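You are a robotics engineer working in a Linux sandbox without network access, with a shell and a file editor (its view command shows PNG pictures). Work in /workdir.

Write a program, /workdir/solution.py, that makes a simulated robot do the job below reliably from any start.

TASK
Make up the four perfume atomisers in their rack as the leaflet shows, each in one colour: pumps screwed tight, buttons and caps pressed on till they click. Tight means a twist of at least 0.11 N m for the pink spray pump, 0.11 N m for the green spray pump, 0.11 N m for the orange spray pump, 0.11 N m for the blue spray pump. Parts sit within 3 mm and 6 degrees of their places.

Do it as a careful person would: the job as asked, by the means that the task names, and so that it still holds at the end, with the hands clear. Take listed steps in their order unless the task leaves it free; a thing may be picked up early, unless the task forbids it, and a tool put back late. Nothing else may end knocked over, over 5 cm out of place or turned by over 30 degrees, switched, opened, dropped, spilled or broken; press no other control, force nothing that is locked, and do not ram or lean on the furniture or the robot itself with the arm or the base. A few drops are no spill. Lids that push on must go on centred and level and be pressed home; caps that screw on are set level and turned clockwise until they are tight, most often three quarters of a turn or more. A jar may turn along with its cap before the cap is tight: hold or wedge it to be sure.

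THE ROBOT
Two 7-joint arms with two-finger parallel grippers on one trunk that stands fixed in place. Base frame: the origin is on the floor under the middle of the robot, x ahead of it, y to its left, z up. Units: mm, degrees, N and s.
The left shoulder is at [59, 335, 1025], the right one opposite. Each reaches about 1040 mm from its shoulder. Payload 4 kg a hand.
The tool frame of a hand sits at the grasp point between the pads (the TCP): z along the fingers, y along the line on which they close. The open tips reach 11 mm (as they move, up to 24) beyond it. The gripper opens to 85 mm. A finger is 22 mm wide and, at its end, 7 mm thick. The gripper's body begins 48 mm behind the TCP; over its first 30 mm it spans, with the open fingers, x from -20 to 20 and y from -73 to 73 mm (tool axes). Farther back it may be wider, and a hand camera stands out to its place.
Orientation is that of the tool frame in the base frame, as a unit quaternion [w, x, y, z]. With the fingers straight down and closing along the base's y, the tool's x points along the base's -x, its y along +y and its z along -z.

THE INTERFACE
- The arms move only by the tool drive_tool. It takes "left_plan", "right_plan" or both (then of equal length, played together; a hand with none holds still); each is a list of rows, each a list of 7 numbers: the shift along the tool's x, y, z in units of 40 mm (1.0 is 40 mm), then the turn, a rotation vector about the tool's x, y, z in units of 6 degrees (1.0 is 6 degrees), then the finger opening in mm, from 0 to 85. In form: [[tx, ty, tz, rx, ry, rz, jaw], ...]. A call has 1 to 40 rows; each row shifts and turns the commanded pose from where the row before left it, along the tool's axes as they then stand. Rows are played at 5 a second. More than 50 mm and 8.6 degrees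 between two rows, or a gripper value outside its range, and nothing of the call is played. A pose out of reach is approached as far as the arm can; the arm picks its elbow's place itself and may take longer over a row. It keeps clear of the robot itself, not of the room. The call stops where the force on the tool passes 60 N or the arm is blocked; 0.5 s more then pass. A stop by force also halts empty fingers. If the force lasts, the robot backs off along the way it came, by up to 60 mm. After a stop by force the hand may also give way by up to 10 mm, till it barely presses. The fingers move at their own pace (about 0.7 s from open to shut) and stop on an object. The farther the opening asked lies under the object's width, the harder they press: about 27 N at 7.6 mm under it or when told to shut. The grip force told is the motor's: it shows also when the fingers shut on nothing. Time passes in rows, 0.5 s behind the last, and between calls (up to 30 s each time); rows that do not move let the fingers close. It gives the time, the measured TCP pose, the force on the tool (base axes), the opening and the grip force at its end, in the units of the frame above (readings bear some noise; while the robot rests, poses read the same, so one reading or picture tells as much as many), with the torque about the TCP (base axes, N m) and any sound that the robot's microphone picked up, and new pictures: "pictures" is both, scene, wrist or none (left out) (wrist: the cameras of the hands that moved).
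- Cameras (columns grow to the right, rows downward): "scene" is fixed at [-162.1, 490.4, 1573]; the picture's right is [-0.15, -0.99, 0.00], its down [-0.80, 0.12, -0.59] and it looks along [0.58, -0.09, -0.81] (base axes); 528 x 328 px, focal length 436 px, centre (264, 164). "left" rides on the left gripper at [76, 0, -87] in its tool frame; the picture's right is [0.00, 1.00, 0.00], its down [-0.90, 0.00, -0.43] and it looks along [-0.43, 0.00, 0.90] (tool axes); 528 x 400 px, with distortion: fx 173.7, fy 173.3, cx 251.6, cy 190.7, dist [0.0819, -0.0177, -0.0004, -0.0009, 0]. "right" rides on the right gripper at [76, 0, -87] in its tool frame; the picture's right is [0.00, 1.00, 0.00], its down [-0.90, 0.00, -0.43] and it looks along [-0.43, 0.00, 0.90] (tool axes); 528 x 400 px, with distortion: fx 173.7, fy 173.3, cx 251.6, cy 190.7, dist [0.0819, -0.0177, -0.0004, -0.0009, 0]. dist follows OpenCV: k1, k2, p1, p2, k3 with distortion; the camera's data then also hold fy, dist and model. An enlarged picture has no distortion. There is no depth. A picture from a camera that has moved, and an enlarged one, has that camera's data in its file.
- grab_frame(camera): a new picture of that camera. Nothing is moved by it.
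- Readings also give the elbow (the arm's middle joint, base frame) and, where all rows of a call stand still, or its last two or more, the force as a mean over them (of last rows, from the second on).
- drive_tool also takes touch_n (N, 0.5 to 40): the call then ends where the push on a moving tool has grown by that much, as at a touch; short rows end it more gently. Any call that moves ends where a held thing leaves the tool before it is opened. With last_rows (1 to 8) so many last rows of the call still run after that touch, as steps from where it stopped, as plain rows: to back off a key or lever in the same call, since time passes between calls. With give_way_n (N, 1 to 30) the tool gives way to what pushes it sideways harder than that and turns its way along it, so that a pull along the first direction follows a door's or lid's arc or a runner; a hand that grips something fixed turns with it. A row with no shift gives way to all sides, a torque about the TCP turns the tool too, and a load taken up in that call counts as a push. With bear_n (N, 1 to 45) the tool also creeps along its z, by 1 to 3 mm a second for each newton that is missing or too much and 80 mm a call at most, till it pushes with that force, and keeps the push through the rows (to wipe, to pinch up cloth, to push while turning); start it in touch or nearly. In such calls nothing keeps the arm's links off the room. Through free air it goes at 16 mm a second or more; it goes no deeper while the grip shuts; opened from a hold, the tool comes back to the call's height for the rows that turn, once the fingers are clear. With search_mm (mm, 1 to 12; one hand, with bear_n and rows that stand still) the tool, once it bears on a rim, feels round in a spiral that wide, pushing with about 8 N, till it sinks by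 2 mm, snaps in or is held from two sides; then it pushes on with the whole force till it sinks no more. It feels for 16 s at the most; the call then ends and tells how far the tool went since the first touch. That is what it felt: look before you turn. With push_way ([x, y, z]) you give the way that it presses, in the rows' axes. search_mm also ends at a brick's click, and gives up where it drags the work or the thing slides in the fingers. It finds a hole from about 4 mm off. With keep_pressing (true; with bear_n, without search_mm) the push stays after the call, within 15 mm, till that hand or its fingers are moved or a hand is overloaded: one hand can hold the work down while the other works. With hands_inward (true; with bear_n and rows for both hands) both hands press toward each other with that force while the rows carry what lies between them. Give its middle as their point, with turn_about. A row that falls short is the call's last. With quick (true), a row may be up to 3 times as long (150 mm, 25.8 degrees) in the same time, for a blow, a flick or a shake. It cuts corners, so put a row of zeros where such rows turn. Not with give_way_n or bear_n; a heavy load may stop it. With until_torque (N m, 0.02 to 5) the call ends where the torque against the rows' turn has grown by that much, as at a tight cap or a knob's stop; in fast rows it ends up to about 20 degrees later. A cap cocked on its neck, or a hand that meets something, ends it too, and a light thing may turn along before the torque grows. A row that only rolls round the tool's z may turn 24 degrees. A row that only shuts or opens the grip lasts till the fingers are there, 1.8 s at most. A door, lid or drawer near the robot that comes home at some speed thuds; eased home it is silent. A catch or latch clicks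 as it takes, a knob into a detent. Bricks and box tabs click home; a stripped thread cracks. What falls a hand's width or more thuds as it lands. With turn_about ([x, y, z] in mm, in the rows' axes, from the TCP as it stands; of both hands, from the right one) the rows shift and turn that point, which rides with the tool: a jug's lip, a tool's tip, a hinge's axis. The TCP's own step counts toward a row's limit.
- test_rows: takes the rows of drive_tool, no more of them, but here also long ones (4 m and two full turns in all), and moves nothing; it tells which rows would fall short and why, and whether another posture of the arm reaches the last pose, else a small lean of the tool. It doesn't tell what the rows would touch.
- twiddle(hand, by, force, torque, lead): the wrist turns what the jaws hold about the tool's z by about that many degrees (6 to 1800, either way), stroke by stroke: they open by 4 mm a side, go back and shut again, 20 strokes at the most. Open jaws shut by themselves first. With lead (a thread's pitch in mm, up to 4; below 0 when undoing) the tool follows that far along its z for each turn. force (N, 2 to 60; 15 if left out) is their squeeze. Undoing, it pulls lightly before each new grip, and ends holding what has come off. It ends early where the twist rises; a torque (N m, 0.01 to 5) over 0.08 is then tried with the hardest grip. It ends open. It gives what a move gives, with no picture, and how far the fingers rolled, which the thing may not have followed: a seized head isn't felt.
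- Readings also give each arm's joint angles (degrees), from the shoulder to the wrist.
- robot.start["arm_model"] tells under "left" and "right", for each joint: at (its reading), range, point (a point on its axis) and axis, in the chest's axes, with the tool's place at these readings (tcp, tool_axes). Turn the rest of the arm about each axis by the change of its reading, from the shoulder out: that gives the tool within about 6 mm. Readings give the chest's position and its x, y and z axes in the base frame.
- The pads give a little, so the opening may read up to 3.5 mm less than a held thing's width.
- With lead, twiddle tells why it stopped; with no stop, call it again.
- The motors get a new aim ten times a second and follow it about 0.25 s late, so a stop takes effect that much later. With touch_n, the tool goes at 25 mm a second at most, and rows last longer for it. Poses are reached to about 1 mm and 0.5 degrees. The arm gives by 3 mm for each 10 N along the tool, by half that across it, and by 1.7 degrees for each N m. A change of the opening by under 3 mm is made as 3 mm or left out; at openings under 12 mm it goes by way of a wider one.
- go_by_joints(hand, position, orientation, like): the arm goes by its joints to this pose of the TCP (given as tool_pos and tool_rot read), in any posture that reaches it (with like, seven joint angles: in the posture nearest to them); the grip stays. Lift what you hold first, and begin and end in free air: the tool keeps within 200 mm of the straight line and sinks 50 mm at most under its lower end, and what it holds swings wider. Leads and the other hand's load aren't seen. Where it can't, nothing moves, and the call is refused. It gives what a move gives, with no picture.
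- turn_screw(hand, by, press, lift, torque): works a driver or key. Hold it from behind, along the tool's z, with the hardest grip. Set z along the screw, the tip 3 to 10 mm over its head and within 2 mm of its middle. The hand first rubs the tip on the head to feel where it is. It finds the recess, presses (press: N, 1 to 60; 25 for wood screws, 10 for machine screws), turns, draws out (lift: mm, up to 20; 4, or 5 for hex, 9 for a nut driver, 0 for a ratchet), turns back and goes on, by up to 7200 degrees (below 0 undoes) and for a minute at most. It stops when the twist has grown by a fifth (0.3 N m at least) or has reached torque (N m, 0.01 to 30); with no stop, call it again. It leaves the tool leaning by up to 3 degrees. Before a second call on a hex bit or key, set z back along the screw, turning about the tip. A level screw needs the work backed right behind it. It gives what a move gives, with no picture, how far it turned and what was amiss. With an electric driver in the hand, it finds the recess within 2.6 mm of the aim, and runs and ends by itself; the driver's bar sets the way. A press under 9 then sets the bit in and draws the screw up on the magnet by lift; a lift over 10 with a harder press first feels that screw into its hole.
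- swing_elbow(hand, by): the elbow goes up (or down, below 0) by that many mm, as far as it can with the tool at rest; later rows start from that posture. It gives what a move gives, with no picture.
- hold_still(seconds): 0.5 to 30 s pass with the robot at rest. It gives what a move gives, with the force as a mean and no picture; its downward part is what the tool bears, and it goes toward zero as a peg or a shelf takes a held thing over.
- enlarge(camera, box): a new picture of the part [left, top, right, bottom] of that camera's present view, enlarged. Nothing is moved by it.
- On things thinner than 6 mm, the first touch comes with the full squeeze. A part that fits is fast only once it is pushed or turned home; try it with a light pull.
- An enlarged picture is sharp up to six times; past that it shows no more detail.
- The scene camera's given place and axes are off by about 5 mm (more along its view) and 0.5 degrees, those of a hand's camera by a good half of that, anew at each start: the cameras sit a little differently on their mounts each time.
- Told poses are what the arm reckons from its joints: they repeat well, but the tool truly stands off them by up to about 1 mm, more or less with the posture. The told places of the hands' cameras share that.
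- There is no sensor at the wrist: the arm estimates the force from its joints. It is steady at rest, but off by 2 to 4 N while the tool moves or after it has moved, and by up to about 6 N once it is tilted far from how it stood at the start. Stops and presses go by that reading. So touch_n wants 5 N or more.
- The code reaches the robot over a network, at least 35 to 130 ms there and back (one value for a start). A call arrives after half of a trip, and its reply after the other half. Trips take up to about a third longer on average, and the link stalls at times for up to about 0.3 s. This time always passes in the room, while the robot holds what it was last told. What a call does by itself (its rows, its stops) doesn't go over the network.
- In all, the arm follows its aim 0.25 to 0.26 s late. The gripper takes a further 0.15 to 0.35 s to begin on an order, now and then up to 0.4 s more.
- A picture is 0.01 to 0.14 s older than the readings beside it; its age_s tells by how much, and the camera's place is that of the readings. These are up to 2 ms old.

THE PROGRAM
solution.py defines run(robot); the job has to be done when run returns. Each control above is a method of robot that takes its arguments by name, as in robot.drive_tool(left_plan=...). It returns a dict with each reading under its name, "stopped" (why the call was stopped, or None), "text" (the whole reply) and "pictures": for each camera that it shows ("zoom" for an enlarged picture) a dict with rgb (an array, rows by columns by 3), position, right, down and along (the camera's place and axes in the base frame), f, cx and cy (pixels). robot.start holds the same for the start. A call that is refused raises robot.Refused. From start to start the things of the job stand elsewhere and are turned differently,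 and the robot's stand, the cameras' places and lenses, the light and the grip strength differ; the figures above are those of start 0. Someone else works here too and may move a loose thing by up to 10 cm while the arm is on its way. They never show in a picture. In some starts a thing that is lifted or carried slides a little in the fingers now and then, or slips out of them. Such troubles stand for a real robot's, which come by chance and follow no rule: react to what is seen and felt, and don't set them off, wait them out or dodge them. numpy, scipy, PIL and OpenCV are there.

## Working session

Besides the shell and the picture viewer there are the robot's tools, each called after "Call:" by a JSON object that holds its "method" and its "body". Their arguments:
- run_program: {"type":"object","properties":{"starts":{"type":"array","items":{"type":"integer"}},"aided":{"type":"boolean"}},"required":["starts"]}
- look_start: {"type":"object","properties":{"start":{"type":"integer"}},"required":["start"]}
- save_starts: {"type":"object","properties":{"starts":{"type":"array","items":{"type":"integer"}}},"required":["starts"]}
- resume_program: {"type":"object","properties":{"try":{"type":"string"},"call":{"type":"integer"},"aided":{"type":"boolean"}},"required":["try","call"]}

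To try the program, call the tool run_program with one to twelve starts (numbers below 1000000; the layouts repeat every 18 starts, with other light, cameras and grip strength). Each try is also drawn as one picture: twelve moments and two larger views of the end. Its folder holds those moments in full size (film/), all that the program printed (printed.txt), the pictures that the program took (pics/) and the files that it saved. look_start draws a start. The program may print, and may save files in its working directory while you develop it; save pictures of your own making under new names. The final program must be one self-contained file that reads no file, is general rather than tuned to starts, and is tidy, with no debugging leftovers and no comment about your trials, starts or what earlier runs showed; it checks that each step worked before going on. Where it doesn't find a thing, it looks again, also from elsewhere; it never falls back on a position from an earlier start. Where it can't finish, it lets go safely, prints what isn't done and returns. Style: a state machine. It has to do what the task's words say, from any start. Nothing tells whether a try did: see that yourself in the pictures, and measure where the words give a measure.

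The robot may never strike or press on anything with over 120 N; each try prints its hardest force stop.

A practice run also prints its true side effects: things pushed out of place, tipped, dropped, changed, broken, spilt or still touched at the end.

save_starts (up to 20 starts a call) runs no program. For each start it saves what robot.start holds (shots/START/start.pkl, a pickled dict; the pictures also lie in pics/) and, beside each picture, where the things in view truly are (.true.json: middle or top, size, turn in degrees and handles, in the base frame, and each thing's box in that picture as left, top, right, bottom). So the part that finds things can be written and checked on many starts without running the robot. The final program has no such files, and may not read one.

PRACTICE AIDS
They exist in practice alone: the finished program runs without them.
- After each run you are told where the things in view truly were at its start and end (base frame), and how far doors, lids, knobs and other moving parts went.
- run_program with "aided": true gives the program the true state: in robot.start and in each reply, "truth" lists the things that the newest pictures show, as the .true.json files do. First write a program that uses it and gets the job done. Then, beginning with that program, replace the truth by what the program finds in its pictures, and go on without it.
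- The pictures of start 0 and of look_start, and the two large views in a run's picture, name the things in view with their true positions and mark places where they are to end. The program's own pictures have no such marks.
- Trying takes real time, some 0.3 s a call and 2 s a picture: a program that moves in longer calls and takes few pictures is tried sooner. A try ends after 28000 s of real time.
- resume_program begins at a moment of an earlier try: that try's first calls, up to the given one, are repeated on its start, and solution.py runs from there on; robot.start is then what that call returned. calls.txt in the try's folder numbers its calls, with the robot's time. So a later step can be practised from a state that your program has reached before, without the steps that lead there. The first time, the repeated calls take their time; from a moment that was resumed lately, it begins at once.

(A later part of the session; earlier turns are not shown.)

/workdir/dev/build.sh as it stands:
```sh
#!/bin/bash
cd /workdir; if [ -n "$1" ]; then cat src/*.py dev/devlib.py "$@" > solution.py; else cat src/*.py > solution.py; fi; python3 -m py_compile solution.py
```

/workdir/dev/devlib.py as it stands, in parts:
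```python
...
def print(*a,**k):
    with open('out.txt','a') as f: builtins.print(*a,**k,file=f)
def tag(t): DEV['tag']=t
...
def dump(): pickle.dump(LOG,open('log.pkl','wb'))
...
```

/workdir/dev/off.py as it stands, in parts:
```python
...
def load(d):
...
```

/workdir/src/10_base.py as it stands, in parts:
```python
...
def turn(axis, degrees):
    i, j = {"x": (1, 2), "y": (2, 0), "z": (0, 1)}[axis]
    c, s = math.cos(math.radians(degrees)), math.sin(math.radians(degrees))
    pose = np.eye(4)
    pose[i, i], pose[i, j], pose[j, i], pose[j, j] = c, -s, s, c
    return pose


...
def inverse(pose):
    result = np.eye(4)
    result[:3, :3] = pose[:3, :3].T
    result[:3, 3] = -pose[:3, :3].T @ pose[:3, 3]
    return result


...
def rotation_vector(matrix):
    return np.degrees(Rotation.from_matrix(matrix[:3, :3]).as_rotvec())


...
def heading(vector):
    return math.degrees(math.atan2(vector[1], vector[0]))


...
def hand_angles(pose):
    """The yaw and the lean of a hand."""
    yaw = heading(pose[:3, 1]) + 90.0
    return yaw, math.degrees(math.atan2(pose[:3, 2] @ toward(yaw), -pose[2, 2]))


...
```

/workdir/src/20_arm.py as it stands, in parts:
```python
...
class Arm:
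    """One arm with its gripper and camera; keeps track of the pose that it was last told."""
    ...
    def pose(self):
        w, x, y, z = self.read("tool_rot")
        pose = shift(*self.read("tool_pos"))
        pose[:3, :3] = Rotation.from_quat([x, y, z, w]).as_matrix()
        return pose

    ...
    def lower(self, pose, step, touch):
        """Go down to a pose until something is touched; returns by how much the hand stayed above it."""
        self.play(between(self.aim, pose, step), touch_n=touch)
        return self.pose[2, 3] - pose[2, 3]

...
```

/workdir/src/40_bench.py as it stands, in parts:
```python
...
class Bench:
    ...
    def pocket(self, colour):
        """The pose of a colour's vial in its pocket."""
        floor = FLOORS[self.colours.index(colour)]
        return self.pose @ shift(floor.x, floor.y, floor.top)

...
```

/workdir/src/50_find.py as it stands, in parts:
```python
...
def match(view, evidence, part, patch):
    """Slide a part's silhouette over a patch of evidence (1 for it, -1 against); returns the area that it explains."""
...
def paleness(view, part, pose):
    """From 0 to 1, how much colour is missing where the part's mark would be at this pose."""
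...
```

```bash
cd /workdir; cat src/65*
```

```text
# ---------------------------------------------------------------- choosing grasps

LEANS = (-10, 0, 10, 20, 30, 40)
FLIPS = ((-35, 55), (-30, 60), (-15, 60), (55, -35), (50, -40), (60, -15))    # the leans at picking and at putting
STEP_BACK = 45.0    # how far a hand stands back so that its camera sees past what it holds


@dataclass(eq=False)
class Transfer:
    """One trip of a part in a hand."""

    arm: Arm
    part: Part
    held: np.ndarray         # the part's pose in the tool frame
    put_lean: float
    width: float             # of the part between the pads
    opening: float
    cost: float
    goal: np.ndarray = None  # where the part is put
    final: bool = False      # whether that is in the rack

    @property
    def pick(self):
        return self.part.pose @ inverse(self.held)

    @property
    def put(self):
        return self.goal @ inverse(self.held)

    @property
    def hover(self):
        """The hand's pose before the pick, with its finger tips just over the part."""
        tips = apply(self.pick, np.vstack(pad_clouds(self.opening)))[:, 2].min()
        return lifted(self.pick, apply(self.part.pose, self.part.kind.cloud)[:, 2].max() + 8.0 - tips)

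    @property
    def load(self):
        return apply(self.held, self.part.kind.cloud[::3])

    @property
    def outcome(self):
        """The part's pose when the hand stands at the origin, ready to put it."""
        return hand_pose([0, 0, 0], 0, self.put_lean) @ self.held


def by_its_ends(part, yaw):
    return abs(part.pose[:3, 2] @ toward(yaw + 90.0)) > 0.7


def width_of(part, yaw):
    return part.kind.height if by_its_ends(part, yaw) else 2 * part.kind.radius


def hold_for(part, yaw, lean, put_lean, aside=0.0):
    """The part's pose in a hand whose pads stay above its underside at both leans; None if they would miss it."""
    kind, body, width = part.kind, part.kind.coloured[0], width_of(part, yaw)
    if by_its_ends(part, yaw):
        point = part.middle
        contact = point + np.arange(1.0 - kind.radius, kind.radius - 0.5, 0.5)[:, None] * toward(yaw)
    else:
        point = apply(part.pose, [0, 0, kind.height - kind.pinch if part.stance == INVERTED else kind.pinch])
        contact = apply(part.pose, np.arange(body.bottom + 1.0, body.top - 0.5, 0.5)[:, None] * UP)
    held = inverse(hand_pose(point + aside * toward(yaw), yaw, lean) @ shift(z=-PINCH)) @ part.pose
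    for tilt in (lean, put_lean):
        hand = hand_pose([0, 0, 0], 0, tilt)
        lack = apply(hand @ held, body.cloud)[:, 2].min() + 1.5 - apply(hand, pad_clouds(width)[0])[:, 2].min()
        held = inverse(hand) @ lifted(hand @ held, -max(lack, 0.0))
    x, _, z = apply(held @ inverse(part.pose), contact).T
    covered = PAD.side_distance(np.column_stack([x, z + PAD.half_y - tip_reach(width)])) < -0.5
    return held if 0.5 * covered.sum() >= 4.5 else None


def attitudes_for(part):
    """Yaws and pairs of leans with which a part is carried as it is, or brought a quarter turn nearer to upright."""
    level = [(lean, lean) for lean in LEANS]
    if part.stance == LYING:
        top = heading(part.pose[:3, 2])
        yaws = top + np.arange(0, 360, 90 if part.kind in (BUTTON, CAP) else 180)
        return ([(top + 180 * (put_lean < lean), lean, put_lean) for lean, put_lean in FLIPS]
                + [(yaw, *pair) for yaw in yaws for pair in level])
    yaws = heading(part.pose[:3, 0]) + np.arange(0, 360, 90 if part.kind is VIAL else 15)
    return [(yaw, *pair) for yaw in yaws for pair in level + list(FLIPS) * (part.stance == INVERTED)]


def stood_back(pose, height):
    return shift(*(height * UP - STEP_BACK * toward(hand_angles(pose)[0]))) @ pose


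class Planner:
    """Chooses how to take a part: into the rack if a hand can, or else to a handier place on the board."""

    def __init__(self, pilot, bench):
        self.pilot, self.bench = pilot, bench

    def plan(self, part, room):
        """The best trip for a part, with about this much room round the fingers where that can be had."""
        grasps = list(self.grasps(part, room))
        for options in (self.into_rack, self.onto_board):
            tried = Counter()
            for transfer in sorted(options(grasps), key=lambda transfer: transfer.cost):
                if tried[id(transfer.held)] < 3 and tried.total() < 30 and self.can_put(transfer):
                    tried[id(transfer.held)] += 1
                    shape, carries = hand_cloud(transfer.opening), self.carries(transfer)
                    if self.pilot.best_way(transfer.arm, transfer.hover, shape, carries)[0] > 5.0:
                        return transfer
        raise Setback("no hand can take it")

    def carries(self, transfer):
        """The ways from the hover before the pick to the put."""
        shape = np.vstack([hand_cloud(transfer.opening), transfer.load])
        return [between(transfer.hover, transfer.pick) + route
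                for route in self.pilot.routes(transfer.pick, transfer.put, shape, [transfer.part])]

    def strain(self, arm, *poses):
        """A cost for poses that lie near the end of an arm's reach or need a wrist turned far; None beyond it."""
        slack = self.pilot.slack(arm, *poses)
        offset = abs(wrap(hand_angles(poses[0])[0] - heading(arm.chain.wrist(poses[0]) - arm.chain.shoulder)))
        return None if slack < 8.0 else 0.5 * max(40.0 - slack, 0.0) + 0.03 * offset + 0.4 * max(offset - 140.0, 0.0)

    def grasps(self, part, room):
        obstacles = self.bench.obstacles([part], self.bench.ground(part.middle))
        rise = max(self.bench.height(BOARD) + 85.0 - apply(part.pose, part.kind.cloud)[:, 2].min(), 40.0)
        for yaw, lean, put_lean in attitudes_for(part):
            pinch = hand_pose(part.middle, yaw, lean) @ shift(z=-PINCH)
            if max(arm.chain.slack(pinch) for arm in self.pilot.arms) < 0.0:
                continue
            cost, held, opening = self.fingering(part, (yaw, lean, put_lean), obstacles, room)
            if held is None:
                continue
            if lean == put_lean:
                cost += 0.4 * abs(lean - 13) + 15 * (lean > 30) + 100 * (part.stance != UPRIGHT)
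            else:
                cost += 90 - abs(put_lean - lean)
            pick = part.pose @ inverse(held)
            for arm in self.pilot.arms:
                strain = self.strain(arm, pick, lifted(pick, rise))
                if strain is not None:
                    yield Transfer(arm, part, held, put_lean, width_of(part, yaw), opening,
                                   cost + strain + 4 * (arm not in self.pilot.out))

    @staticmethod
    def fingering(part, attitude, obstacles, room):
        """The cost, hold and opening with which the fingers best get round a part; the hold is None if they can't."""
        best = math.inf, None, None
        for aside in (0, 5, -5, 8, -8):
            held = hold_for(part, *attitude, aside) if best[0] > 2 * abs(aside) else None
            for play in () if held is None else (16, 9):
                opening = round(width_of(part, attitude[0])) + play
                free = clearance(apply(part.pose @ inverse(held), hand_cloud(opening)), obstacles)
                cost = 2 * abs(aside) + 16 - play + 6.0 * max(room - free, 0.0)
                if free > 1.0 and cost < best[0]:
                    best = cost, held, opening
                if free > room:
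                    break
        return best

    def put_as(self, grasp, goal, final, extra=0.0):
        """A list with the transfer of a grasp to a goal, or an empty one if that is out of reach."""
        put = goal @ inverse(grasp.held)
        above = stood_back(put, grasp.part.kind.mouth - grasp.part.kind.seat + 45.0) if final else lifted(put, 85.0)
        strain = self.strain(grasp.arm, put, above, lifted(put, 60.0))
        return [] if strain is None else [replace(grasp, goal=goal, final=final, cost=grasp.cost + strain + extra)]

    def into_rack(self, grasps):
        for grasp in grasps:
            part = grasp.part
            seat = self.bench.pocket(part.colour) @ shift(z=part.kind.seat)
            if part.kind is PUMP or part.stance == UPRIGHT and not part.kind.mark:
                if angle_between(grasp.outcome[:3, 2], UP) < 3.0:
                    radial = heading(seat[:3, 3] - grasp.arm.chain.shoulder)
                    for yaw in radial + np.arange(-60, 61, 20):
                        goal = shift(*seat[:3, 3]) @ turn("z", yaw + heading(grasp.outcome[:3, 0]))
                        yield from self.put_as(grasp, goal, True)
            elif part.stance == UPRIGHT and part.faced:
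                yield from self.put_as(grasp, seat, True)

    def free_spots(self, part):
        """Places on the board, with room all round, from which the part's trip into the rack is easy."""
        pocket = self.bench.pocket(part.colour)[:3, 3]
        finisher = min(self.pilot.arms, key=lambda arm: apart(arm.chain.shoulder, pocket))
        obstacles = self.bench.obstacles([part], BOARD)
        spots = []
        for point in apply(self.bench.pose, grid((-325, 325), (-130, 110), (0, 0), 22.0)):
            room = clearance(point + np.array([[0, 0, 8.0]]), [body for body in obstacles if body[0] not in (BOARD, TABLE)], 70.0)
            if room > 35.0:
                reach = apart(finisher.chain.shoulder, point)
                spots.append((0.15 * max(reach - 560.0, 420.0 - reach, 0.0) + 0.01 * apart(point, pocket) + 70.0 - room, point))
        chosen = []
        for cost, point in sorted(spots, key=lambda spot: spot[0]):
            if len(chosen) < 10 and all(apart(point, other) > 60.0 for _, other in chosen):
                chosen.append((cost, point))
        return chosen

    def onto_board(self, grasps):
        if not grasps or grasps[0].part.kind is PUMP:
            return
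        part = grasps[0].part
        grasps = sorted(grasps, key=lambda grasp: grasp.cost)
        grasps = grasps[:24] + grasps[24::8]
        for (spot_cost, point), grasp in itertools.product(self.free_spots(part), grasps):
            radial = heading(point - grasp.arm.chain.shoulder)
            if part.stance == UPRIGHT and part.faced:
                front = heading(self.bench.pose[:3, 0]) - heading(grasp.outcome[:3, 0])
                yaws = [(front + offset, 0.15 * abs(offset)) for offset in range(-120, 121, 30)]
            elif abs(grasp.outcome[2, 2]) < 0.5:
                radial -= heading(grasp.outcome[:3, 2])
                yaws = [(radial + side * offset, 0.2 * abs(offset - 90)) for offset in (60, 90, 120) for side in (1, -1)]
            else:
                yaws = [(radial + offset, 0.0) for offset in range(-135, 136, 45)]
            for yaw, yaw_cost in yaws:
                yield from self.put_as(grasp, set_on(part.kind, turn("z", yaw) @ grasp.outcome, point), False, spot_cost + yaw_cost)

    def can_put(self, transfer):
        part, chain = transfer.part, transfer.arm.chain
        obstacles = self.bench.obstacles([part] + self.bench.atomiser(part.colour) * transfer.final, BOARD)
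        return (clearance(apply(transfer.put, hand_cloud(transfer.opening)), obstacles) > 3.0
                and chain.postures(transfer.pick) and chain.postures(transfer.put))

    def wrench(self, colour):
        """The arm, its pose in the middle of a stroke, and the stroke with which to screw a pump."""
        seat = self.bench.pocket(colour) @ shift(z=PUMP.seat)
        obstacles = self.bench.obstacles(self.bench.atomiser(colour))
        options = []
        for arm, lean, offset, stroke in itertools.product(self.pilot.arms, (6, 12, 20, 30), (0, -20, 20), (90, 60)):
            yaw = heading(seat[:3, 3] - arm.chain.shoulder) + offset
            middle = seat @ inverse(hold_for(Part(colour, PUMP, seat), yaw, lean, lean))
            poses = [turned_about(seat[:3, 3], angle, middle) for angle in np.linspace(-stroke / 2, stroke / 2, 7)]
            strain = self.strain(arm, middle, lifted(middle, 70.0), *poses)
            if strain is not None and clearance(np.vstack([apply(pose, hand_cloud(35)) for pose in poses]), obstacles) > 3.0:
                options.append((strain + 0.4 * abs(lean - 10) + 90 - stroke + 4 * (arm not in self.pilot.out), arm, middle, stroke))
        if not options:
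            raise Setback(f"no hand can turn the {colour} pump")
        return min(options, key=lambda option: option[0])[1:]


def set_on(kind, pose, point):
    """A part's pose, shifted so that its middle is over a point and its underside at that point's height."""
    middle = apply(pose, [0, 0, kind.height / 2])
    return shift(*(point - [middle[0], middle[1], apply(pose, kind.coloured[0].cloud)[:, 2].min()])) @ pose
```

```bash
cd /workdir; cat src/70*
```

```text
# ---------------------------------------------------------------- the job

MOST_SETBACKS = 8
MOST_LOOKS = 16
SURVEYS = (((-330, 0, 330), -130), ((430, 150, -150, -430), -30), ((-480, -240, 0, 240, 480), -190))    # eyes' x and y
THREAD_PITCH = 2.0
TIGHT_TORQUE = 0.25    # well over the 0.11 N m asked for, and over the noise of the reading


class State(Enum):
    FIND_RACK = auto()
    SURVEY = auto()
    CHOOSE = auto()
    SEEK = auto()
    FACE = auto()
    PICK = auto()
    SET_DOWN = auto()
    INSERT = auto()
    SCREW = auto()
    PRESS = auto()
    CHECK = auto()
    RECOVER = auto()
    FINISH = auto()


@dataclass(eq=False)
class Step:
    """One part that has to go into the rack."""

    kind: Kind
    colour: str
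    setbacks: int = 0
    looks: int = 0
    trouble: str = "it was not begun"
    turned: float = 0.0          # how far a pump has been screwed
    top_way: np.ndarray = None   # where the top of a part points that was laid down


class Job:
    """The state machine: each state has a method of its name, which returns the next state."""

    def __init__(self, robot):
        readings = dict(robot.start)
        self.robot = robot
        self.arms = [Arm(robot, side, readings) for side in ("left", "right")]
        self.bench = Bench(np.eye(4))
        self.pilot = Pilot(self.arms, self.bench)
        self.planner = Planner(self.pilot, self.bench)
        self.steps = [Step(kind, colour) for kind in KINDS for colour in COLOURS]
        self.step = self.steps[0]
        self.surveys = 0
        self.part = None       # the part of the present step, once it is found
        self.transfer = None   # its trip, while a hand holds it
        self.at_pick = None    # how it looked in the hand before it was lifted

    def run(self):
        state = State.FIND_RACK
        while state is not None:
            try:
                state = getattr(self, state.name.lower())()
            except Setback as setback:
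                print(f"{self.step.colour} {self.step.kind.name}, {state.name}: {setback}")
                self.step.setbacks += 1
                self.step.trouble = str(setback)
                state = State.RECOVER

    # ------------------------------------------------------------ looking

    def look(self, point, offset):
        """Bring a camera to look at a point, and check it against its finger tips while it is new."""
        arm = self.pilot.look_from(point, np.asarray(offset, float))
        if arm is not None and len(arm.camera_errors) < 5:
            error = camera_offset(arm.view_of(apply(arm.pose, [0, 0, -5]), 48.0))
            if error is not None:
                arm.camera_errors.append(arm.camera_error + error)
        return arm

    def find_rack(self):
        views = [View(self.robot.start["pictures"]["scene"])]
        views += [arm.view_of(arm.pose[:3, 3], math.inf) for arm in self.arms]
        guesses = sorted((guess for view in views for guess in guess_racks(view)), key=lambda guess: -guess[0])
        ahead = heading(sum(arm.pose[:3, 3] for arm in self.arms))
        around = [turn("z", ahead + angle - 90) @ shift(0, 680, USUAL_BOARD_HEIGHT) for angle in (0, 25, -25, 50, -50)]
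        for self.bench.pose in [pose for _, pose in guesses[:1]] + around:
            middle = apply(self.bench.pose, [0, RACK.y, RACK.top])
            arm = self.look(middle, self.bench.pose[:3, :3] @ [0, -100, 330])
            score, pose = max(guess_racks(arm.view_of(middle, 240.0)) if arm else [], key=lambda guess: guess[0], default=(0, None))
            if score > 5.2 and self.measure_rack(pose):
                self.steps.sort(key=lambda step: (KINDS.index(step.kind), self.bench.colours.index(step.colour)))
                return State.SURVEY
        raise Setback("the rack was not found")

    def measure_rack(self, pose):
        """Take the rack's place, height and colours from close by; returns whether they were clear."""
        self.bench.pose = pose
        middle = apply(pose, [0, RACK.y, RACK.top])
        arm = self.look(middle, 215.0 * UP)
        if arm is None:
            return False
        view = arm.view_of(middle, 105.0)
        pose = slide_onto_edges(view, DOTS + RIMS, pose, 8.0)
        pose, support = fit(view, DOTS + RIMS, pose, shift(*middle), [5, 5, 10, 0, 0, 2], (3.0, 2.0, 1.2, 0.8, 0.8))
        self.bench.pose, self.bench.colours = pose, dot_colours(view, pose) if support > 0.5 else None
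        return bool(self.bench.colours)

    def survey(self):
        places, eye_y = SURVEYS[self.surveys % len(SURVEYS)]
        self.surveys += 1
        for x in places:
            point = apply(self.bench.pose, [x, -20, 0])
            arm = self.look(point, self.bench.pose[:3, :3] @ [0, eye_y + 20, 370])
            if arm is not None:
                take_in(arm.view_of(point, 225.0), self.bench)
        return State.CHOOSE

    def choose(self):
        """Take up the next step in the leaflet's order; one that gives trouble waits for the others of its kind."""
        lost = {step.colour for step in self.steps if step.setbacks >= MOST_SETBACKS or step.looks >= MOST_LOOKS}
        steps = [step for step in self.steps if step.colour not in lost]
        if not steps:
            return State.FINISH
        if not self.bench.colours:
            return State.FIND_RACK
        self.step = min(steps, key=lambda step: (KINDS.index(step.kind), step.setbacks // 3))
        self.part = next((part for part in self.bench.atomiser(self.step.colour) if part.kind is self.step.kind), None)
        return State.SEEK if self.part is None else self.fastening()

    def fastening(self):
        return {VIAL: State.CHECK, PUMP: State.SCREW}.get(self.step.kind, State.PRESS)

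    def seek(self):
        """Look closely at where the part was last seen, or at a doubtful thing of its colour."""
        step, bench = self.step, self.bench
        step.looks += 1
        step.trouble = "it was not found"
        doubtful = [part for part in bench.loose if part.colour == step.colour and part.detail < 3.0 and part.score < 0.75]
        guess = bench.find(step.colour, step.kind) or min(doubtful, key=lambda part: part.score, default=None)
        if guess is None:
            return State.SURVEY
        arm = self.look(guess.middle, 175.0 * UP)
        bench.forget(guess)
        if arm is None:
            raise Setback("no camera gets over it")
        take_in(arm.view_of(guess.middle, 125.0), bench)
        near = [part for part in bench.loose if part.colour == step.colour and apart(part.middle, guess.middle) < 35.0]
        for part in near:
            bench.forget(part)
        take_in(arm.view_of(near[-1].middle if near else guess.middle, 42.0), bench)
        self.part = bench.find(step.colour, step.kind)
        found = self.part is not None and self.part.detail > 3.0 and apart(self.part.middle, guess.middle) < 45.0
        return State.FACE if found else State.CHOOSE

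    def face(self):
        """Find out which end of a lying part is its top, or where a standing part has its label or nozzle."""
        part, step = self.part, self.step
        if part.stance == LYING and len(part.kind.coloured) == 1:
            if step.top_way is not None:
                backward = part.pose[:3, 2] @ step.top_way < 0
            else:
                backward = part.kind is BUTTON and points_backward(self.pilot.out[0].view_of(part.middle, 20.0), part)
            part.pose = reversed_pose(part) if backward else part.pose
        elif part.stance == UPRIGHT and part.kind.mark:
            front = self.find_front(part)
            part.faced = front is not None
            part.pose = part.pose @ turn("z", front or 0.0)
        return State.PICK

    def find_front(self, part):
        """Look at a standing part from its sides; returns the turn from its pose to its true front, or None."""
        turns = list(range(0, 360, 90 if part.kind is VIAL else 4))
        unseen, found, others = set(turns), None, self.bench.obstacles([part])
        mark = apply(part.pose, [0, 0, part.kind.mark[0]])
        offsets = [130.0 * toward(heading(-part.pose[:3, 1]) + angle) + 155.0 * UP for angle in range(0, 360, 15)]
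        for _ in range(12):
            eye = (self.pilot.out[0].pose @ CAMERA)[:3, 3]
            wanted = sorted(unseen) if found is None else [found - 30, found, found + 30]
            worth = [len(open_sides(part, mark + offset, wanted, others)) / len(wanted) for offset in offsets]
            best = max(range(len(offsets)), key=lambda i: worth[i] - apart(mark + offsets[i], eye) / 3000)
            offset = offsets.pop(best)
            if not worth[best]:
                break
            if self.pilot.vantage(self.pilot.out[0], mark, offset) is None:
                continue
            view = self.look(mark, offset).view_of(part.middle, 0.7 * part.kind.height)
            seen = replace(part, pose=slide_onto_edges(view, part.kind.coloured, part.pose, 4.0, others))
            if settle(view, seen, others) < 0.35 or colour_share(view, seen) < 0.25:
                raise Setback("it is no longer where it was")
            shown = open_sides(seen, view.eye, turns, others)
            unseen -= set(shown)
            angle = find_mark(view, seen, shown)
            found = found if angle is None else angle
            if found is not None:
                front = heading(-part.pose[:3, 1]) + found
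                if part.kind is VIAL or angle is None or abs(wrap(front - heading(offset))) < 40.0:
                    return found
            elif len(unseen) <= 1:
                break
        return unseen.pop() if found is None and part.kind is VIAL and len(unseen) == 1 else found

    # ------------------------------------------------------------ carrying

    def pick(self):
        part, bench = self.part, self.bench
        transfer = self.planner.plan(part, 5.0 + 2.0 * self.step.setbacks)
        arm, others = transfer.arm, bench.obstacles([part])
        arm.jaw = transfer.opening
        self.pilot.travel(arm, transfer.hover, then=self.planner.carries(transfer))

        view = arm.view_of(part.middle, 0.6 * part.kind.height + 10.0)
        part.pose = slide_onto_edges(view, part.kind.coloured, part.pose, 4.5, others)
        if settle(view, part, others) < 0.4 or colour_share(view, part) < 0.25:
            raise Setback("it is no longer where it was")
        arm.line(transfer.hover)
        if arm.lower(transfer.pick, 4.0, 9.0) > 2.0:
            raise Setback("the fingers met something")
        arm.grip(0.0)
        if not arm.holds(transfer.width):
            raise Setback(f"the fingers closed to {arm.gap:.0f} mm")

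        bench.forget(part)
        self.transfer = transfer
        transfer.held = inverse(arm.pose) @ part.pose
        self.at_pick = self.held_as_seen()
        arm.line(lifted(arm.aim, 45.0 if part.kind is PUMP and part.stance == UPRIGHT else 20.0), 8.0)
        return State.INSERT if transfer.final else State.SET_DOWN

    def held_as_seen(self):
        """The part's pose in the hand, as a picture shows it."""
        arm, kind, held = self.transfer.arm, self.part.kind, self.transfer.held
        view = arm.view_of(apply(arm.pose @ held, [0, 0, kind.height / 2]), 0.6 * kind.height + 10.0)
        pose, support = fit(view, kind.coloured + kind.white[:1], view.tool @ held, view.tool @ shift(z=PINCH),
                            [2.5, 0.7, 2.5, 0.5, 5.0, 1.0], (3.5, 2.2, 1.2, 0.7, 0.5))
        return inverse(view.tool) @ pose, support

    def check_hold(self):
        """Make sure that the part is still held, and allow for it if it has slid in the fingers."""
        transfer = self.transfer
        if not transfer.arm.holds(transfer.width):
            raise Setback("it is no longer in the fingers")
        (before, _), (now, support) = self.at_pick, self.held_as_seen()
        slide = now @ inverse(before)
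        cloud = transfer.load
        if support > 0.4 and np.linalg.norm(apply(slide, cloud) - cloud, axis=1).max() > 1.5:
            transfer.held, self.at_pick = slide @ transfer.held, (now, support)

    def let_go(self):
        """Open the fingers and lift them off the part."""
        arm, opening = self.transfer.arm, self.transfer.opening
        self.transfer = None
        arm.grip(opening)
        arm.line(lifted(arm.aim, 35.0), 12.0)

    def set_down(self):
        transfer, part = self.transfer, self.part
        arm = transfer.arm
        self.pilot.travel(arm, lifted(transfer.put, 15.0), transfer.load, [[transfer.put]])
        self.check_hold()
        arm.line(lifted(transfer.put, 8.0), 10.0)
        arm.lower(lifted(transfer.put, -0.5), 1.5, 6.0)
        part.pose, part.faced = transfer.goal, False
        self.step.top_way = part.pose[:3, 2] if part.stance == LYING else None
        self.bench.loose.append(part)
        self.let_go()
        return State.CHOOSE

    def sight_pocket(self, arm, blockers=()):
        """The pose of the present step's vial in the rack, or of its empty pocket, as this arm sees it."""
        bench, colour = self.bench, self.step.colour
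        pocket, parts = bench.pocket(colour), bench.atomiser(colour)
        if parts:
            solids = [solid.raised(part.kind.seat) for part in parts for solid in part.kind.coloured + part.kind.white[:1]]
            middle, radius, blockers = apply(pocket, [0, 0, VIAL.height]), 32.0, [*blockers, (RACK, bench.pose)]
            pose = pocket
        else:
            index = bench.colours.index(colour)
            solids, pose = [RIMS[index], DOTS[index]], bench.pose
            middle, radius = apply(pocket, [0, -10, VIAL.mouth]), 42.0
        view = arm.view_of(middle, radius)
        seen = slide_onto_edges(view, solids, pose, 6.0, blockers)
        seen, support = fit(view, solids, seen, shift(*middle), [3, 3, 0, 0, 0, 0.5], blockers=blockers)
        if support < 0.3:
            raise Setback("its place in the rack doesn't look as it should")
        return seen @ inverse(pose) @ pocket

    def insert(self):
        transfer, part, kind = self.transfer, self.part, self.part.kind
        arm, entry = transfer.arm, kind.mouth - kind.seat
        self.pilot.travel(arm, stood_back(transfer.put, entry + 30.0), transfer.load,
                          [between(stood_back(transfer.put, entry + 30.0), transfer.put)])
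        self.check_hold()
        pocket = self.sight_pocket(arm, [(solid, arm.pose @ transfer.held) for solid in kind.solids])
        transfer.goal = shift(*(pocket[:3, 3] - self.bench.pocket(part.colour)[:3, 3])) @ transfer.goal
        arm.move(between(arm.aim, lifted(transfer.put, entry + 20.0), 15.0)
                 + between(lifted(transfer.put, entry + 20.0), lifted(transfer.put, entry + 5.0), 6.0))

        arm.sounds = ""
        for _ in range(3):
            put = shift(*(arm.aim - transfer.put)[:2, 3]) @ transfer.put
            if arm.lower(lifted(put, kind.rests - 1.0), 2.0, 6.0) < 3.5:
                break
            arm.press(7.0, search_mm=3.0)
            if arm.pose[2, 3] - put[2, 3] < kind.rests + 2.0:
                break
        else:
            raise Setback("it doesn't go in")

        part.pose = self.bench.pocket(part.colour) @ shift(z=kind.seat)
        self.bench.fitted.append(part)
        self.step.turned = 0.0
        if kind in (VIAL, PUMP):
            self.let_go()
        return self.fastening()

    # ------------------------------------------------------------ fastening

    def screw(self):
        """Turn the pump clockwise, stroke by stroke, until it resists twice in a row."""
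        step = self.step
        arm, middle, stroke = self.planner.wrench(step.colour)
        axis = self.bench.pocket(step.colour)[:3, 3]
        arm.jaw = 35.0
        sweep = [turned_about(axis, angle, middle) for angle in np.linspace(stroke / 2, -stroke / 2, 9)]
        self.pilot.travel(arm, stood_back(middle, 55.0), then=[sweep[4::-1] + sweep + sweep[::-1]])
        error = self.sight_pocket(arm)[:3, 3] - axis
        axis, first = axis + error, shift(*error) @ lifted(sweep[0], 1.0)
        arm.line(lifted(first, 40.0))
        if arm.lower(first, 4.0, 9.0) > 2.0:
            raise Setback("the fingers met something")

        resisted = 0
        while resisted < 2:
            if step.turned > 1800.0:
                step.turned = 0.0
                raise Setback("it turns without getting tight")
            arm.grip(2 * PUMP.radius - 5.0)
            if not arm.holds(2 * PUMP.radius):
                arm.grip(35.0)
                arm.line(lifted(arm.aim, 40.0))
                return State.CHECK
            angles = np.linspace(0, -stroke, 13 if step.turned < 850.0 else 21)[1:]
            stopped = arm.play([lifted(turned_about(axis, angle, first), THREAD_PITCH * angle / 360) for angle in angles],
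                               until_torque=TIGHT_TORQUE)
            turned = wrap(hand_angles(first)[0] - hand_angles(arm.pose)[0])
            step.turned += turned
            resisted = resisted + 1 if stopped and turned < 25.0 else 0
            arm.grip(35.0)
            if resisted < 2:
                arm.move([turned_about(axis, -angle, first) for angle in np.linspace(turned, 0, math.ceil(abs(turned) / 8) + 1)])
        arm.line(lifted(arm.aim, 40.0), 12.0)
        if step.turned < 800.0:
            raise Setback(f"it jams after {step.turned:.0f} degrees")
        return State.CHECK

    def press(self):
        """Press a button or cap on till it clicks: in the grip if it is still held, else with the finger tips."""
        if self.transfer is not None:
            clicked = self.press_till_click(self.transfer.arm)
            self.let_go()
            return State.CHECK if clicked else State.PRESS
        arm, middle, _ = self.planner.wrench(self.step.colour)
        arm.jaw = 0.0
        top = self.part.pose[:3, 3] + self.part.kind.height * UP
        push = hand_pose(top, *hand_angles(middle)) @ shift(z=-tip_reach(0.0))
        self.pilot.travel(arm, stood_back(push, 50.0))
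        push = shift(*(self.sight_pocket(arm) - self.bench.pocket(self.step.colour))[:3, 3]) @ push
        arm.line(lifted(push, 20.0))
        arm.lower(push, 2.0, 6.0)
        clicked = self.press_till_click(arm)
        arm.line(lifted(arm.aim, 30.0), 12.0)
        if not clicked:
            raise Setback("it doesn't click")
        return State.CHECK

    @staticmethod
    def press_till_click(arm):
        for force in (14.0, 22.0, 30.0, 36.0):
            arm.press(force)
            if "snap" in arm.sounds:
                return True
        return False

    def check(self):
        """Look at the atomiser from the front: the new part has to sit on it, and a vial has to show its label."""
        part, bench = self.part, self.bench
        others = bench.obstacles([part])
        arm = self.look(part.middle, bench.pose[:3, :3] @ [0, -120, 160])
        if arm is None:
            raise Setback("no camera gets to see it")
        view = arm.view_of(part.middle, 40.0)
        seen = replace(part, pose=slide_onto_edges(view, part.kind.coloured, part.pose, 5.0, others))
        there = settle(view, seen, others) > 0.3 and colour_share(view, seen) > 0.3
        if not there or part.kind is VIAL and find_mark(view, seen, [0]) is None:
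            bench.fitted.remove(part)
            bench.loose.append(part)
            raise Setback("it doesn't show its label" if there else "it isn't in its place")
        self.steps.remove(self.step)
        return State.CHOOSE

    # ------------------------------------------------------------ ending

    def recover(self):
        """Put back what is held, and get the hands into free air."""
        transfer, self.transfer = self.transfer, None
        for arm in self.pilot.out:
            try:
                arm.rest()
                arm.aim = arm.pose
                if transfer is not None and self.part not in self.bench.fitted:
                    self.put_back(transfer)
            except Setback as setback:
                print(f"the {self.part} could not be put back: {setback}")
            try:
                arm.grip(min(max(arm.gap + 10.0, arm.jaw), OPEN))
                arm.play(between(arm.aim, lifted(arm.aim, 40.0), 12.0))
                arm.aim = arm.pose
            except Setback as setback:
                print(setback)
        return State.CHOOSE

    def put_back(self, transfer):
        arm, part = transfer.arm, transfer.part
        if arm.holds(transfer.width):
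            self.pilot.travel(arm, lifted(transfer.pick, 48.0), transfer.load, [[transfer.pick]])
            arm.lower(transfer.pick, 3.0, 6.0)
        part.pose, part.faced = arm.pose @ transfer.held, False
        part.pose = set_on(part.kind, part.pose, self.bench.under(part.middle))
        self.bench.loose.append(part)

    def finish(self):
        for arm in list(self.pilot.out):
            try:
                self.pilot.park(arm)
            except Setback as setback:
                print(setback)
        for step in self.steps:
            print(f"Not done: the {step.colour} {step.kind.name}; {step.trouble}.")
        if not self.steps:
            print("All four atomisers are made up.")


def run(robot):
    Job(robot).run()
```

```bash
cd /workdir; python3 - <<'E'
import json,glob
f=sorted(glob.glob('shots/0/**/*.true.json',recursive=True))[0]
d=json.load(open(f))
for t in (d if isinstance(d,list) else d.get('things',d)): print(t)
E
cat dev/showlog.py; cat dev/off.py; cat dev/tab.py; ls runs/014_start8
```

```text
{'name': 'pink perfume vial', 'centre': [362.0, 533.0, 788.0], 'size': [28.0, 28.0, 60.0], 'yaw': 48.0, 'tilt': 0, 'foot_top_z': [758.0, 818.0], 'box': [243, 133, 261, 154]}
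{'name': 'green perfume vial', 'centre': [151.0, 631.0, 788.0], 'size': [28.0, 28.0, 60.0], 'yaw': 53.0, 'tilt': 0, 'foot_top_z': [758.0, 818.0], 'box': [296, -17, 329, 31]}
{'name': 'orange perfume vial', 'centre': [499.0, 302.0, 788.0], 'size': [28.0, 28.0, 60.0], 'yaw': -168.0, 'tilt': 0, 'foot_top_z': [758.0, 818.0], 'box': [148, 187, 172, 207]}
{'name': 'blue perfume vial', 'centre': [396.0, 701.0, 788.0], 'size': [28.0, 28.0, 60.0], 'yaw': 51.0, 'tilt': 0, 'foot_top_z': [758.0, 818.0], 'box': [313, 147, 337, 169]}
{'name': 'pink spray pump', 'centre': [664.0, 334.0, 798.0], 'size': [25.0, 25.0, 71.0], 'yaw': -45.0, 'tilt': 0, 'foot_top_z': [763.0, 834.0]}
{'name': 'pink spray button', 'centre': [190.0, 601.0, 763.0], 'size': [13.0, 13.0, 11.0], 'yaw': 147.0, 'tilt': 0, 'foot_top_z': [758.0, 769.0], 'box': [284, 39, 292, 50]}
{'name': 'pink atomiser cap', 'centre': [670.0, 408.0, 771.0], 'size': [25.0, 25.0, 27.0], 'yaw': 91.0, 'tilt': 0, 'foot_top_z': [758.0, 785.0], 'box': [205, 239, 216, 251]}
{'name': 'green spray pump', 'centre': [742.0, 257.0, 798.0], 'size': [25.0, 25.0, 71.0], 'yaw': -45.0, 'tilt': 0, 'foot_top_z': [763.0, 834.0]}
{'name': 'green spray button', 'centre': [476.0, 453.0, 763.0], 'size': [13.0, 13.0, 11.0], 'yaw': -22.0, 'tilt': 0, 'foot_top_z': [758.0, 769.0], 'box': [218, 183, 224, 189]}
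{'name': 'green atomiser cap', 'centre': [418.0, 402.0, 771.0], 'size': [25.0, 25.0, 27.0], 'yaw': -92.0, 'tilt': 0, 'foot_top_z': [758.0, 785.0], 'box': [191, 159, 204, 172]}
{'name': 'orange spray pump', 'centre': [625.0, 373.0, 798.0], 'size': [25.0, 25.0, 71.0], 'yaw': -45.0, 'tilt': 0, 'foot_top_z': [763.0, 834.0], 'box': [187, 237, 198, 250]}
{'name': 'orange spray button', 'centre': [336.0, 793.0, 763.0], 'size': [13.0, 13.0, 11.0], 'yaw': 70.0, 'tilt': 0, 'foot_top_z': [758.0, 769.0], 'box': [363, 125, 373, 132]}
{'name': 'orange atomiser cap', 'centre': [489.0, 371.0, 771.0], 'size': [25.0, 25.0, 27.0], 'yaw': -130.0, 'tilt': 0, 'foot_top_z': [758.0, 785.0], 'box': [183, 185, 195, 198]}
{'name': 'blue spray pump', 'centre': [703.0, 295.0, 798.0], 'size': [25.0, 25.0, 71.0], 'yaw': -45.0, 'tilt': 0, 'foot_top_z': [763.0, 834.0]}
{'name': 'blue spray button', 'centre': [337.0, 678.0, 763.0], 'size': [13.0, 13.0, 11.0], 'yaw': 0.0, 'tilt': 0, 'foot_top_z': [758.0, 769.0], 'box': [311, 127, 319, 133]}
{'name': 'blue atomiser cap', 'centre': [843.0, 255.0, 753.0], 'size': [25.0, 25.0, 27.0], 'yaw': -23.0, 'tilt': 180, 'foot_top_z': [740.0, 767.0], 'box': [168, 275, 177, 287]}
import sys,pickle,re,os,cv2
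from PIL import Image, ImageDraw
out,cols=sys.argv[1],int(sys.argv[2]); ims=[]
sc=float(os.environ.get('SC',1))
import glob
def load(d):
    L=pickle.load(open(f'runs/{d}/log.pkl','rb')); fs=sorted(glob.glob(f'runs/{d}/pics/*_zoom.png'),key=lambda f:int(os.path.basename(f).split('_')[0]))
    for i,q in enumerate(L):
        q['i']=i+1; q['file']=fs[len(fs)-len(L)+i] if len(fs)>=len(L) else None
    return L
for a in sys.argv[3:]:
    d,pat=a.split(':')
    for q in load(d):
        m=re.fullmatch(r'(\d+)-(\d+)',pat)
        if (m and int(m[1])<=q['i']<=int(m[2])) or str(q['i']) in pat.split(',') or re.fullmatch(pat,q['tag']):
            i=Image.open(q['file']).convert('RGB'); i=i.resize((int(i.width*sc),int(i.height*sc)),Image.LANCZOS); ImageDraw.Draw(i).text((2,2),f"{d[-7:]} {q['i']} {q['tag']}",fill=(255,255,0)); ims.append(i)
w=max(i.width for i in ims);h=max(i.height for i in ims)
M=Image.new('RGB',(w*cols,h*((len(ims)+cols-1)//cols)))
for k,i in enumerate(ims): M.paste(i,(w*(k%cols),h*(k//cols)))
M.save(out)
import glob,os,pickle,sys,json,re
exec(''.join(open(f).read() for f in sorted(glob.glob('/workdir/src/*.py'))))
np.set_printoptions(precision=2,suppress=True,linewidth=200)
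from PIL import Image,ImageDraw
class FA:
    def __init__(s,pose,gap,err): s.pose,s.gap,s.camera_error=pose,gap,np.array(err,float)
def load(d):
    L=pickle.load(open(f'/workdir/runs/{d}/log.pkl','rb'))
    if 'pic' not in L[0]:
        out=[]
        for q in L:
            if 'f' not in q or 'dist' in q: continue
            T=shift(*q['tp']);T[:3,:3]=q['tR']
            out.append(dict(pic=q,tag=q['tag'],side=q['side'],tool=T,gap=q['gap'],err=np.zeros(3),truth=q['truth'],i=len(out)+1))
        return out
    fs=sorted(glob.glob(f'/workdir/runs/{d}/pics/*_zoom.png'),key=lambda f:int(os.path.basename(f).split('_')[0]))
    for i,q in enumerate(L): q['i']=i+1; q['file']=fs[len(fs)-len(L)+i]
    return L
def view(q,err=None):
    p=dict(q['pic'])
    if 'rgb' not in p: p['rgb']=np.array(Image.open(q['file']).convert('RGB'))
    return View(p,FA(q['tool'],q['gap'],q['err'] if err is None else err))
def truth(L): return {t['name']:t for q in L[::-1] for t in (q['truth'] or [])}
def true_board(T):
    po=np.array(T['orange spray pump']['centre']); a=T['orange spray pump']['yaw']
    c=apply(shift(*po)@turn('z',a),[-178,-20,0]); l=turn('z',-a)[:3,:3]@c
    l[0]=round(l[0]/50)*50; l[1]=686+round((l[1]-686)/50)*50; l[2]=758
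    return turn('z',a)@shift(*l)
def draw(v,pts=(),sc=1,text='',crop=None):
    im=cv2.resize(v.rgb.astype(np.uint8),None,fx=sc,fy=sc,interpolation=cv2.INTER_CUBIC)
    for P,c in pts:
        for p in P: cv2.circle(im,tuple(np.round(((p+.5)*sc-.5)*16).astype(int).tolist()),12,c,-1,cv2.LINE_AA,4)
    if crop is not None:
        c,h=crop; im=cv2.getRectSubPix(im,(2*h,2*h),tuple((np.array(c)*sc).tolist()))
    cv2.putText(im,text,(2,12),0,.4,(255,255,0),1); return im
def mont(ims,cols,f='/workdir/dev/a.png'):
    w=max(i.shape[1] for i in ims);h=max(i.shape[0] for i in ims)
    M=Image.new('RGB',(w*cols,h*((len(ims)+cols-1)//cols)))
    for k,i in enumerate(ims): M.paste(Image.fromarray(i),(w*(k%cols),h*(k//cols)))
    M.save(f)
import json,pickle,sys
import numpy as np
for s in map(int,sys.argv[1:]):
    T={}
    for c in ['scene','left','right']:
        for t in json.load(open(f'shots/{s}/pics/000_{c}.true.json'))['things']: T[t['name']]=t
    d=pickle.load(open(f'shots/{s}/start.pkl','rb'))
    print('==',s,len(T),d['left_tool_pos'],d['right_tool_pos'],d['chest position'],d['pictures']['scene']['position'], d['pictures']['left']['f'])
    for k in ['vial','pump','button','cap']:
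        print('  ',k,' | '.join(f"{n[0]} {t['centre'][0]:.0f},{t['centre'][1]:.0f},{t['centre'][2]:.0f} y{t['yaw']:.0f}"+(f" TILT{t['tilt']}" if t['tilt'] else '') for n,t in sorted(T.items()) if n.endswith(k)), set(tuple(t['size']) for n,t in T.items() if n.endswith(k)))
    for n in T:
        if not any(n.endswith(k) for k in ['vial','pump','button','cap']): print(T[n])
calls.txt
film
film.png
log.pkl
out.txt
pics
printed.txt
solution.py
```

```bash
cd /workdir; cat > dev/full.py <<'E'

TN={'vial':'perfume vial','pump':'spray pump','button':'spray button','cap':'atomiser cap'}
KNOWN={}
_c2=Arm.call
def _c3(self,control,**a):
    r=_c2(self,control,**a)
    for t in r.get('truth') or []: KNOWN[t['name']]=t
    return r
Arm.call=_c3
def tr(colour,kind):
    t=KNOWN.get(f'{colour} {TN[kind.name]}')
    return None if t is None else (t['centre'],t['yaw'],t['tilt'])
def desc(p):
    if p is None: return 'None'
    return f"{p} mid{p.middle} st{p.stance} yaw{heading(p.pose[:3,0]):.0f} top{heading(p.pose[:3,2]):.0f} sc{p.score:.2f} d{p.detail:.1f} faced={p.faced} TRUE {tr(p.colour,p.kind)}"
def wrap_state(name):
    f=getattr(Job,name)
    def g(self):
        if name!='choose':
            tag(f"{name}_{self.step.colour}_{self.step.kind.name}")
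            print(f"== {name} {self.step.colour} {self.step.kind.name} t={self.arms[0].readings.get('t')}")
        r=f(self)
        if name in('seek','face','check'): print('   ->',desc(self.part))
        if name=='survey':
            for p in self.bench.loose: print('     ',desc(p))
        if name=='find_rack':
            print('   board',self.bench.pose[:3,3],heading(self.bench.pose[:3,0]),self.bench.colours)
        if name=='check':
            dump()
            if DEV.get('until') and DEV['until'](self): raise KeyboardInterrupt
        return r
    setattr(Job,name,g)
for s in State: wrap_state(s.name.lower())
import inspect
def spy(name,fmt,owner=None,only=None):
    f=globals()[name] if owner is None else getattr(owner,name)
    def g(*a,**k):
        t0=time.process_time(); r=f(*a,**k)
        caller=inspect.stack(0)[1].function
        if only is None or only(caller): print(f"    [{name}<{caller}]",fmt(r,*a,**k),f"cpu{time.process_time()-t0:.1f}" if time.process_time()-t0>0.5 else '')
        return r
    if owner is None: globals()[name]=g
    else: setattr(owner,name,g)
def dpose(a,b):
    return f"d{a[:3,3]-b[:3,3]} r{rotation_vector(a@inverse(b))}"
spy('fit',lambda r,v,s,p,*a,**k:f"sup {r[1]:.2f} {dpose(r[0],p)}",only=lambda c:c not in('settle',))
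spy('settle',lambda r,v,p,*a,**k:f"sup {r:.2f} {desc(p)}",only=lambda c:c!='explain')
spy('slide_onto_edges',lambda r,v,s,p,*a,**k:dpose(r,p))
spy('colour_share',lambda r,*a:f"{r:.2f}",only=lambda c:c!='take_in')
spy('camera_offset',lambda r,v:f"{r}")
spy('take_in',lambda r,*a:'')
spy('find_mark',lambda r,v,p,t:f"{r} of {t if len(t)<5 else len(t)} pale {np.array([paleness(v,p,p.pose@turn('z',a)) for a in t]) if len(t)<5 else max(paleness(v,p,p.pose@turn('z',a)) for a in t)}")
spy('plan',lambda t,*a:f"{t.arm.side} pick{np.round(hand_angles(t.pick))} put{np.round(hand_angles(t.put))} final={t.final} open{t.opening} cost{t.cost:.0f} goal{t.goal[:3,3]} held{t.held[:3,3]}",Planner)
spy('wrench',lambda t,*a:f"{t[0].side} {np.round(hand_angles(t[1]))} stroke {t[2]}",Planner)
spy('sight_pocket',lambda r,j,*a:f"{dpose(r,j.bench.pocket(j.step.colour))}",Job)
spy('check_hold',lambda r,j:f"held{j.transfer.held[:3,3]} ax{j.transfer.held[:3,2]} seen{j.at_pick[0][:3,3]}",Job)
def run(robot):
    for t in robot.start.get('truth') or []: KNOWN[t['name']]=t
    try: Job(robot).run()
    except KeyboardInterrupt: pass
    except Exception: print(traceback.format_exc()); builtins.print(traceback.format_exc())
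    dump()
    builtins.print(''.join(l for l in open('out.txt') if re.match(r'[a-zA-Z]',l)))
import re
E
bash dev/build.sh dev/full.py
```

```text
(no output)
```

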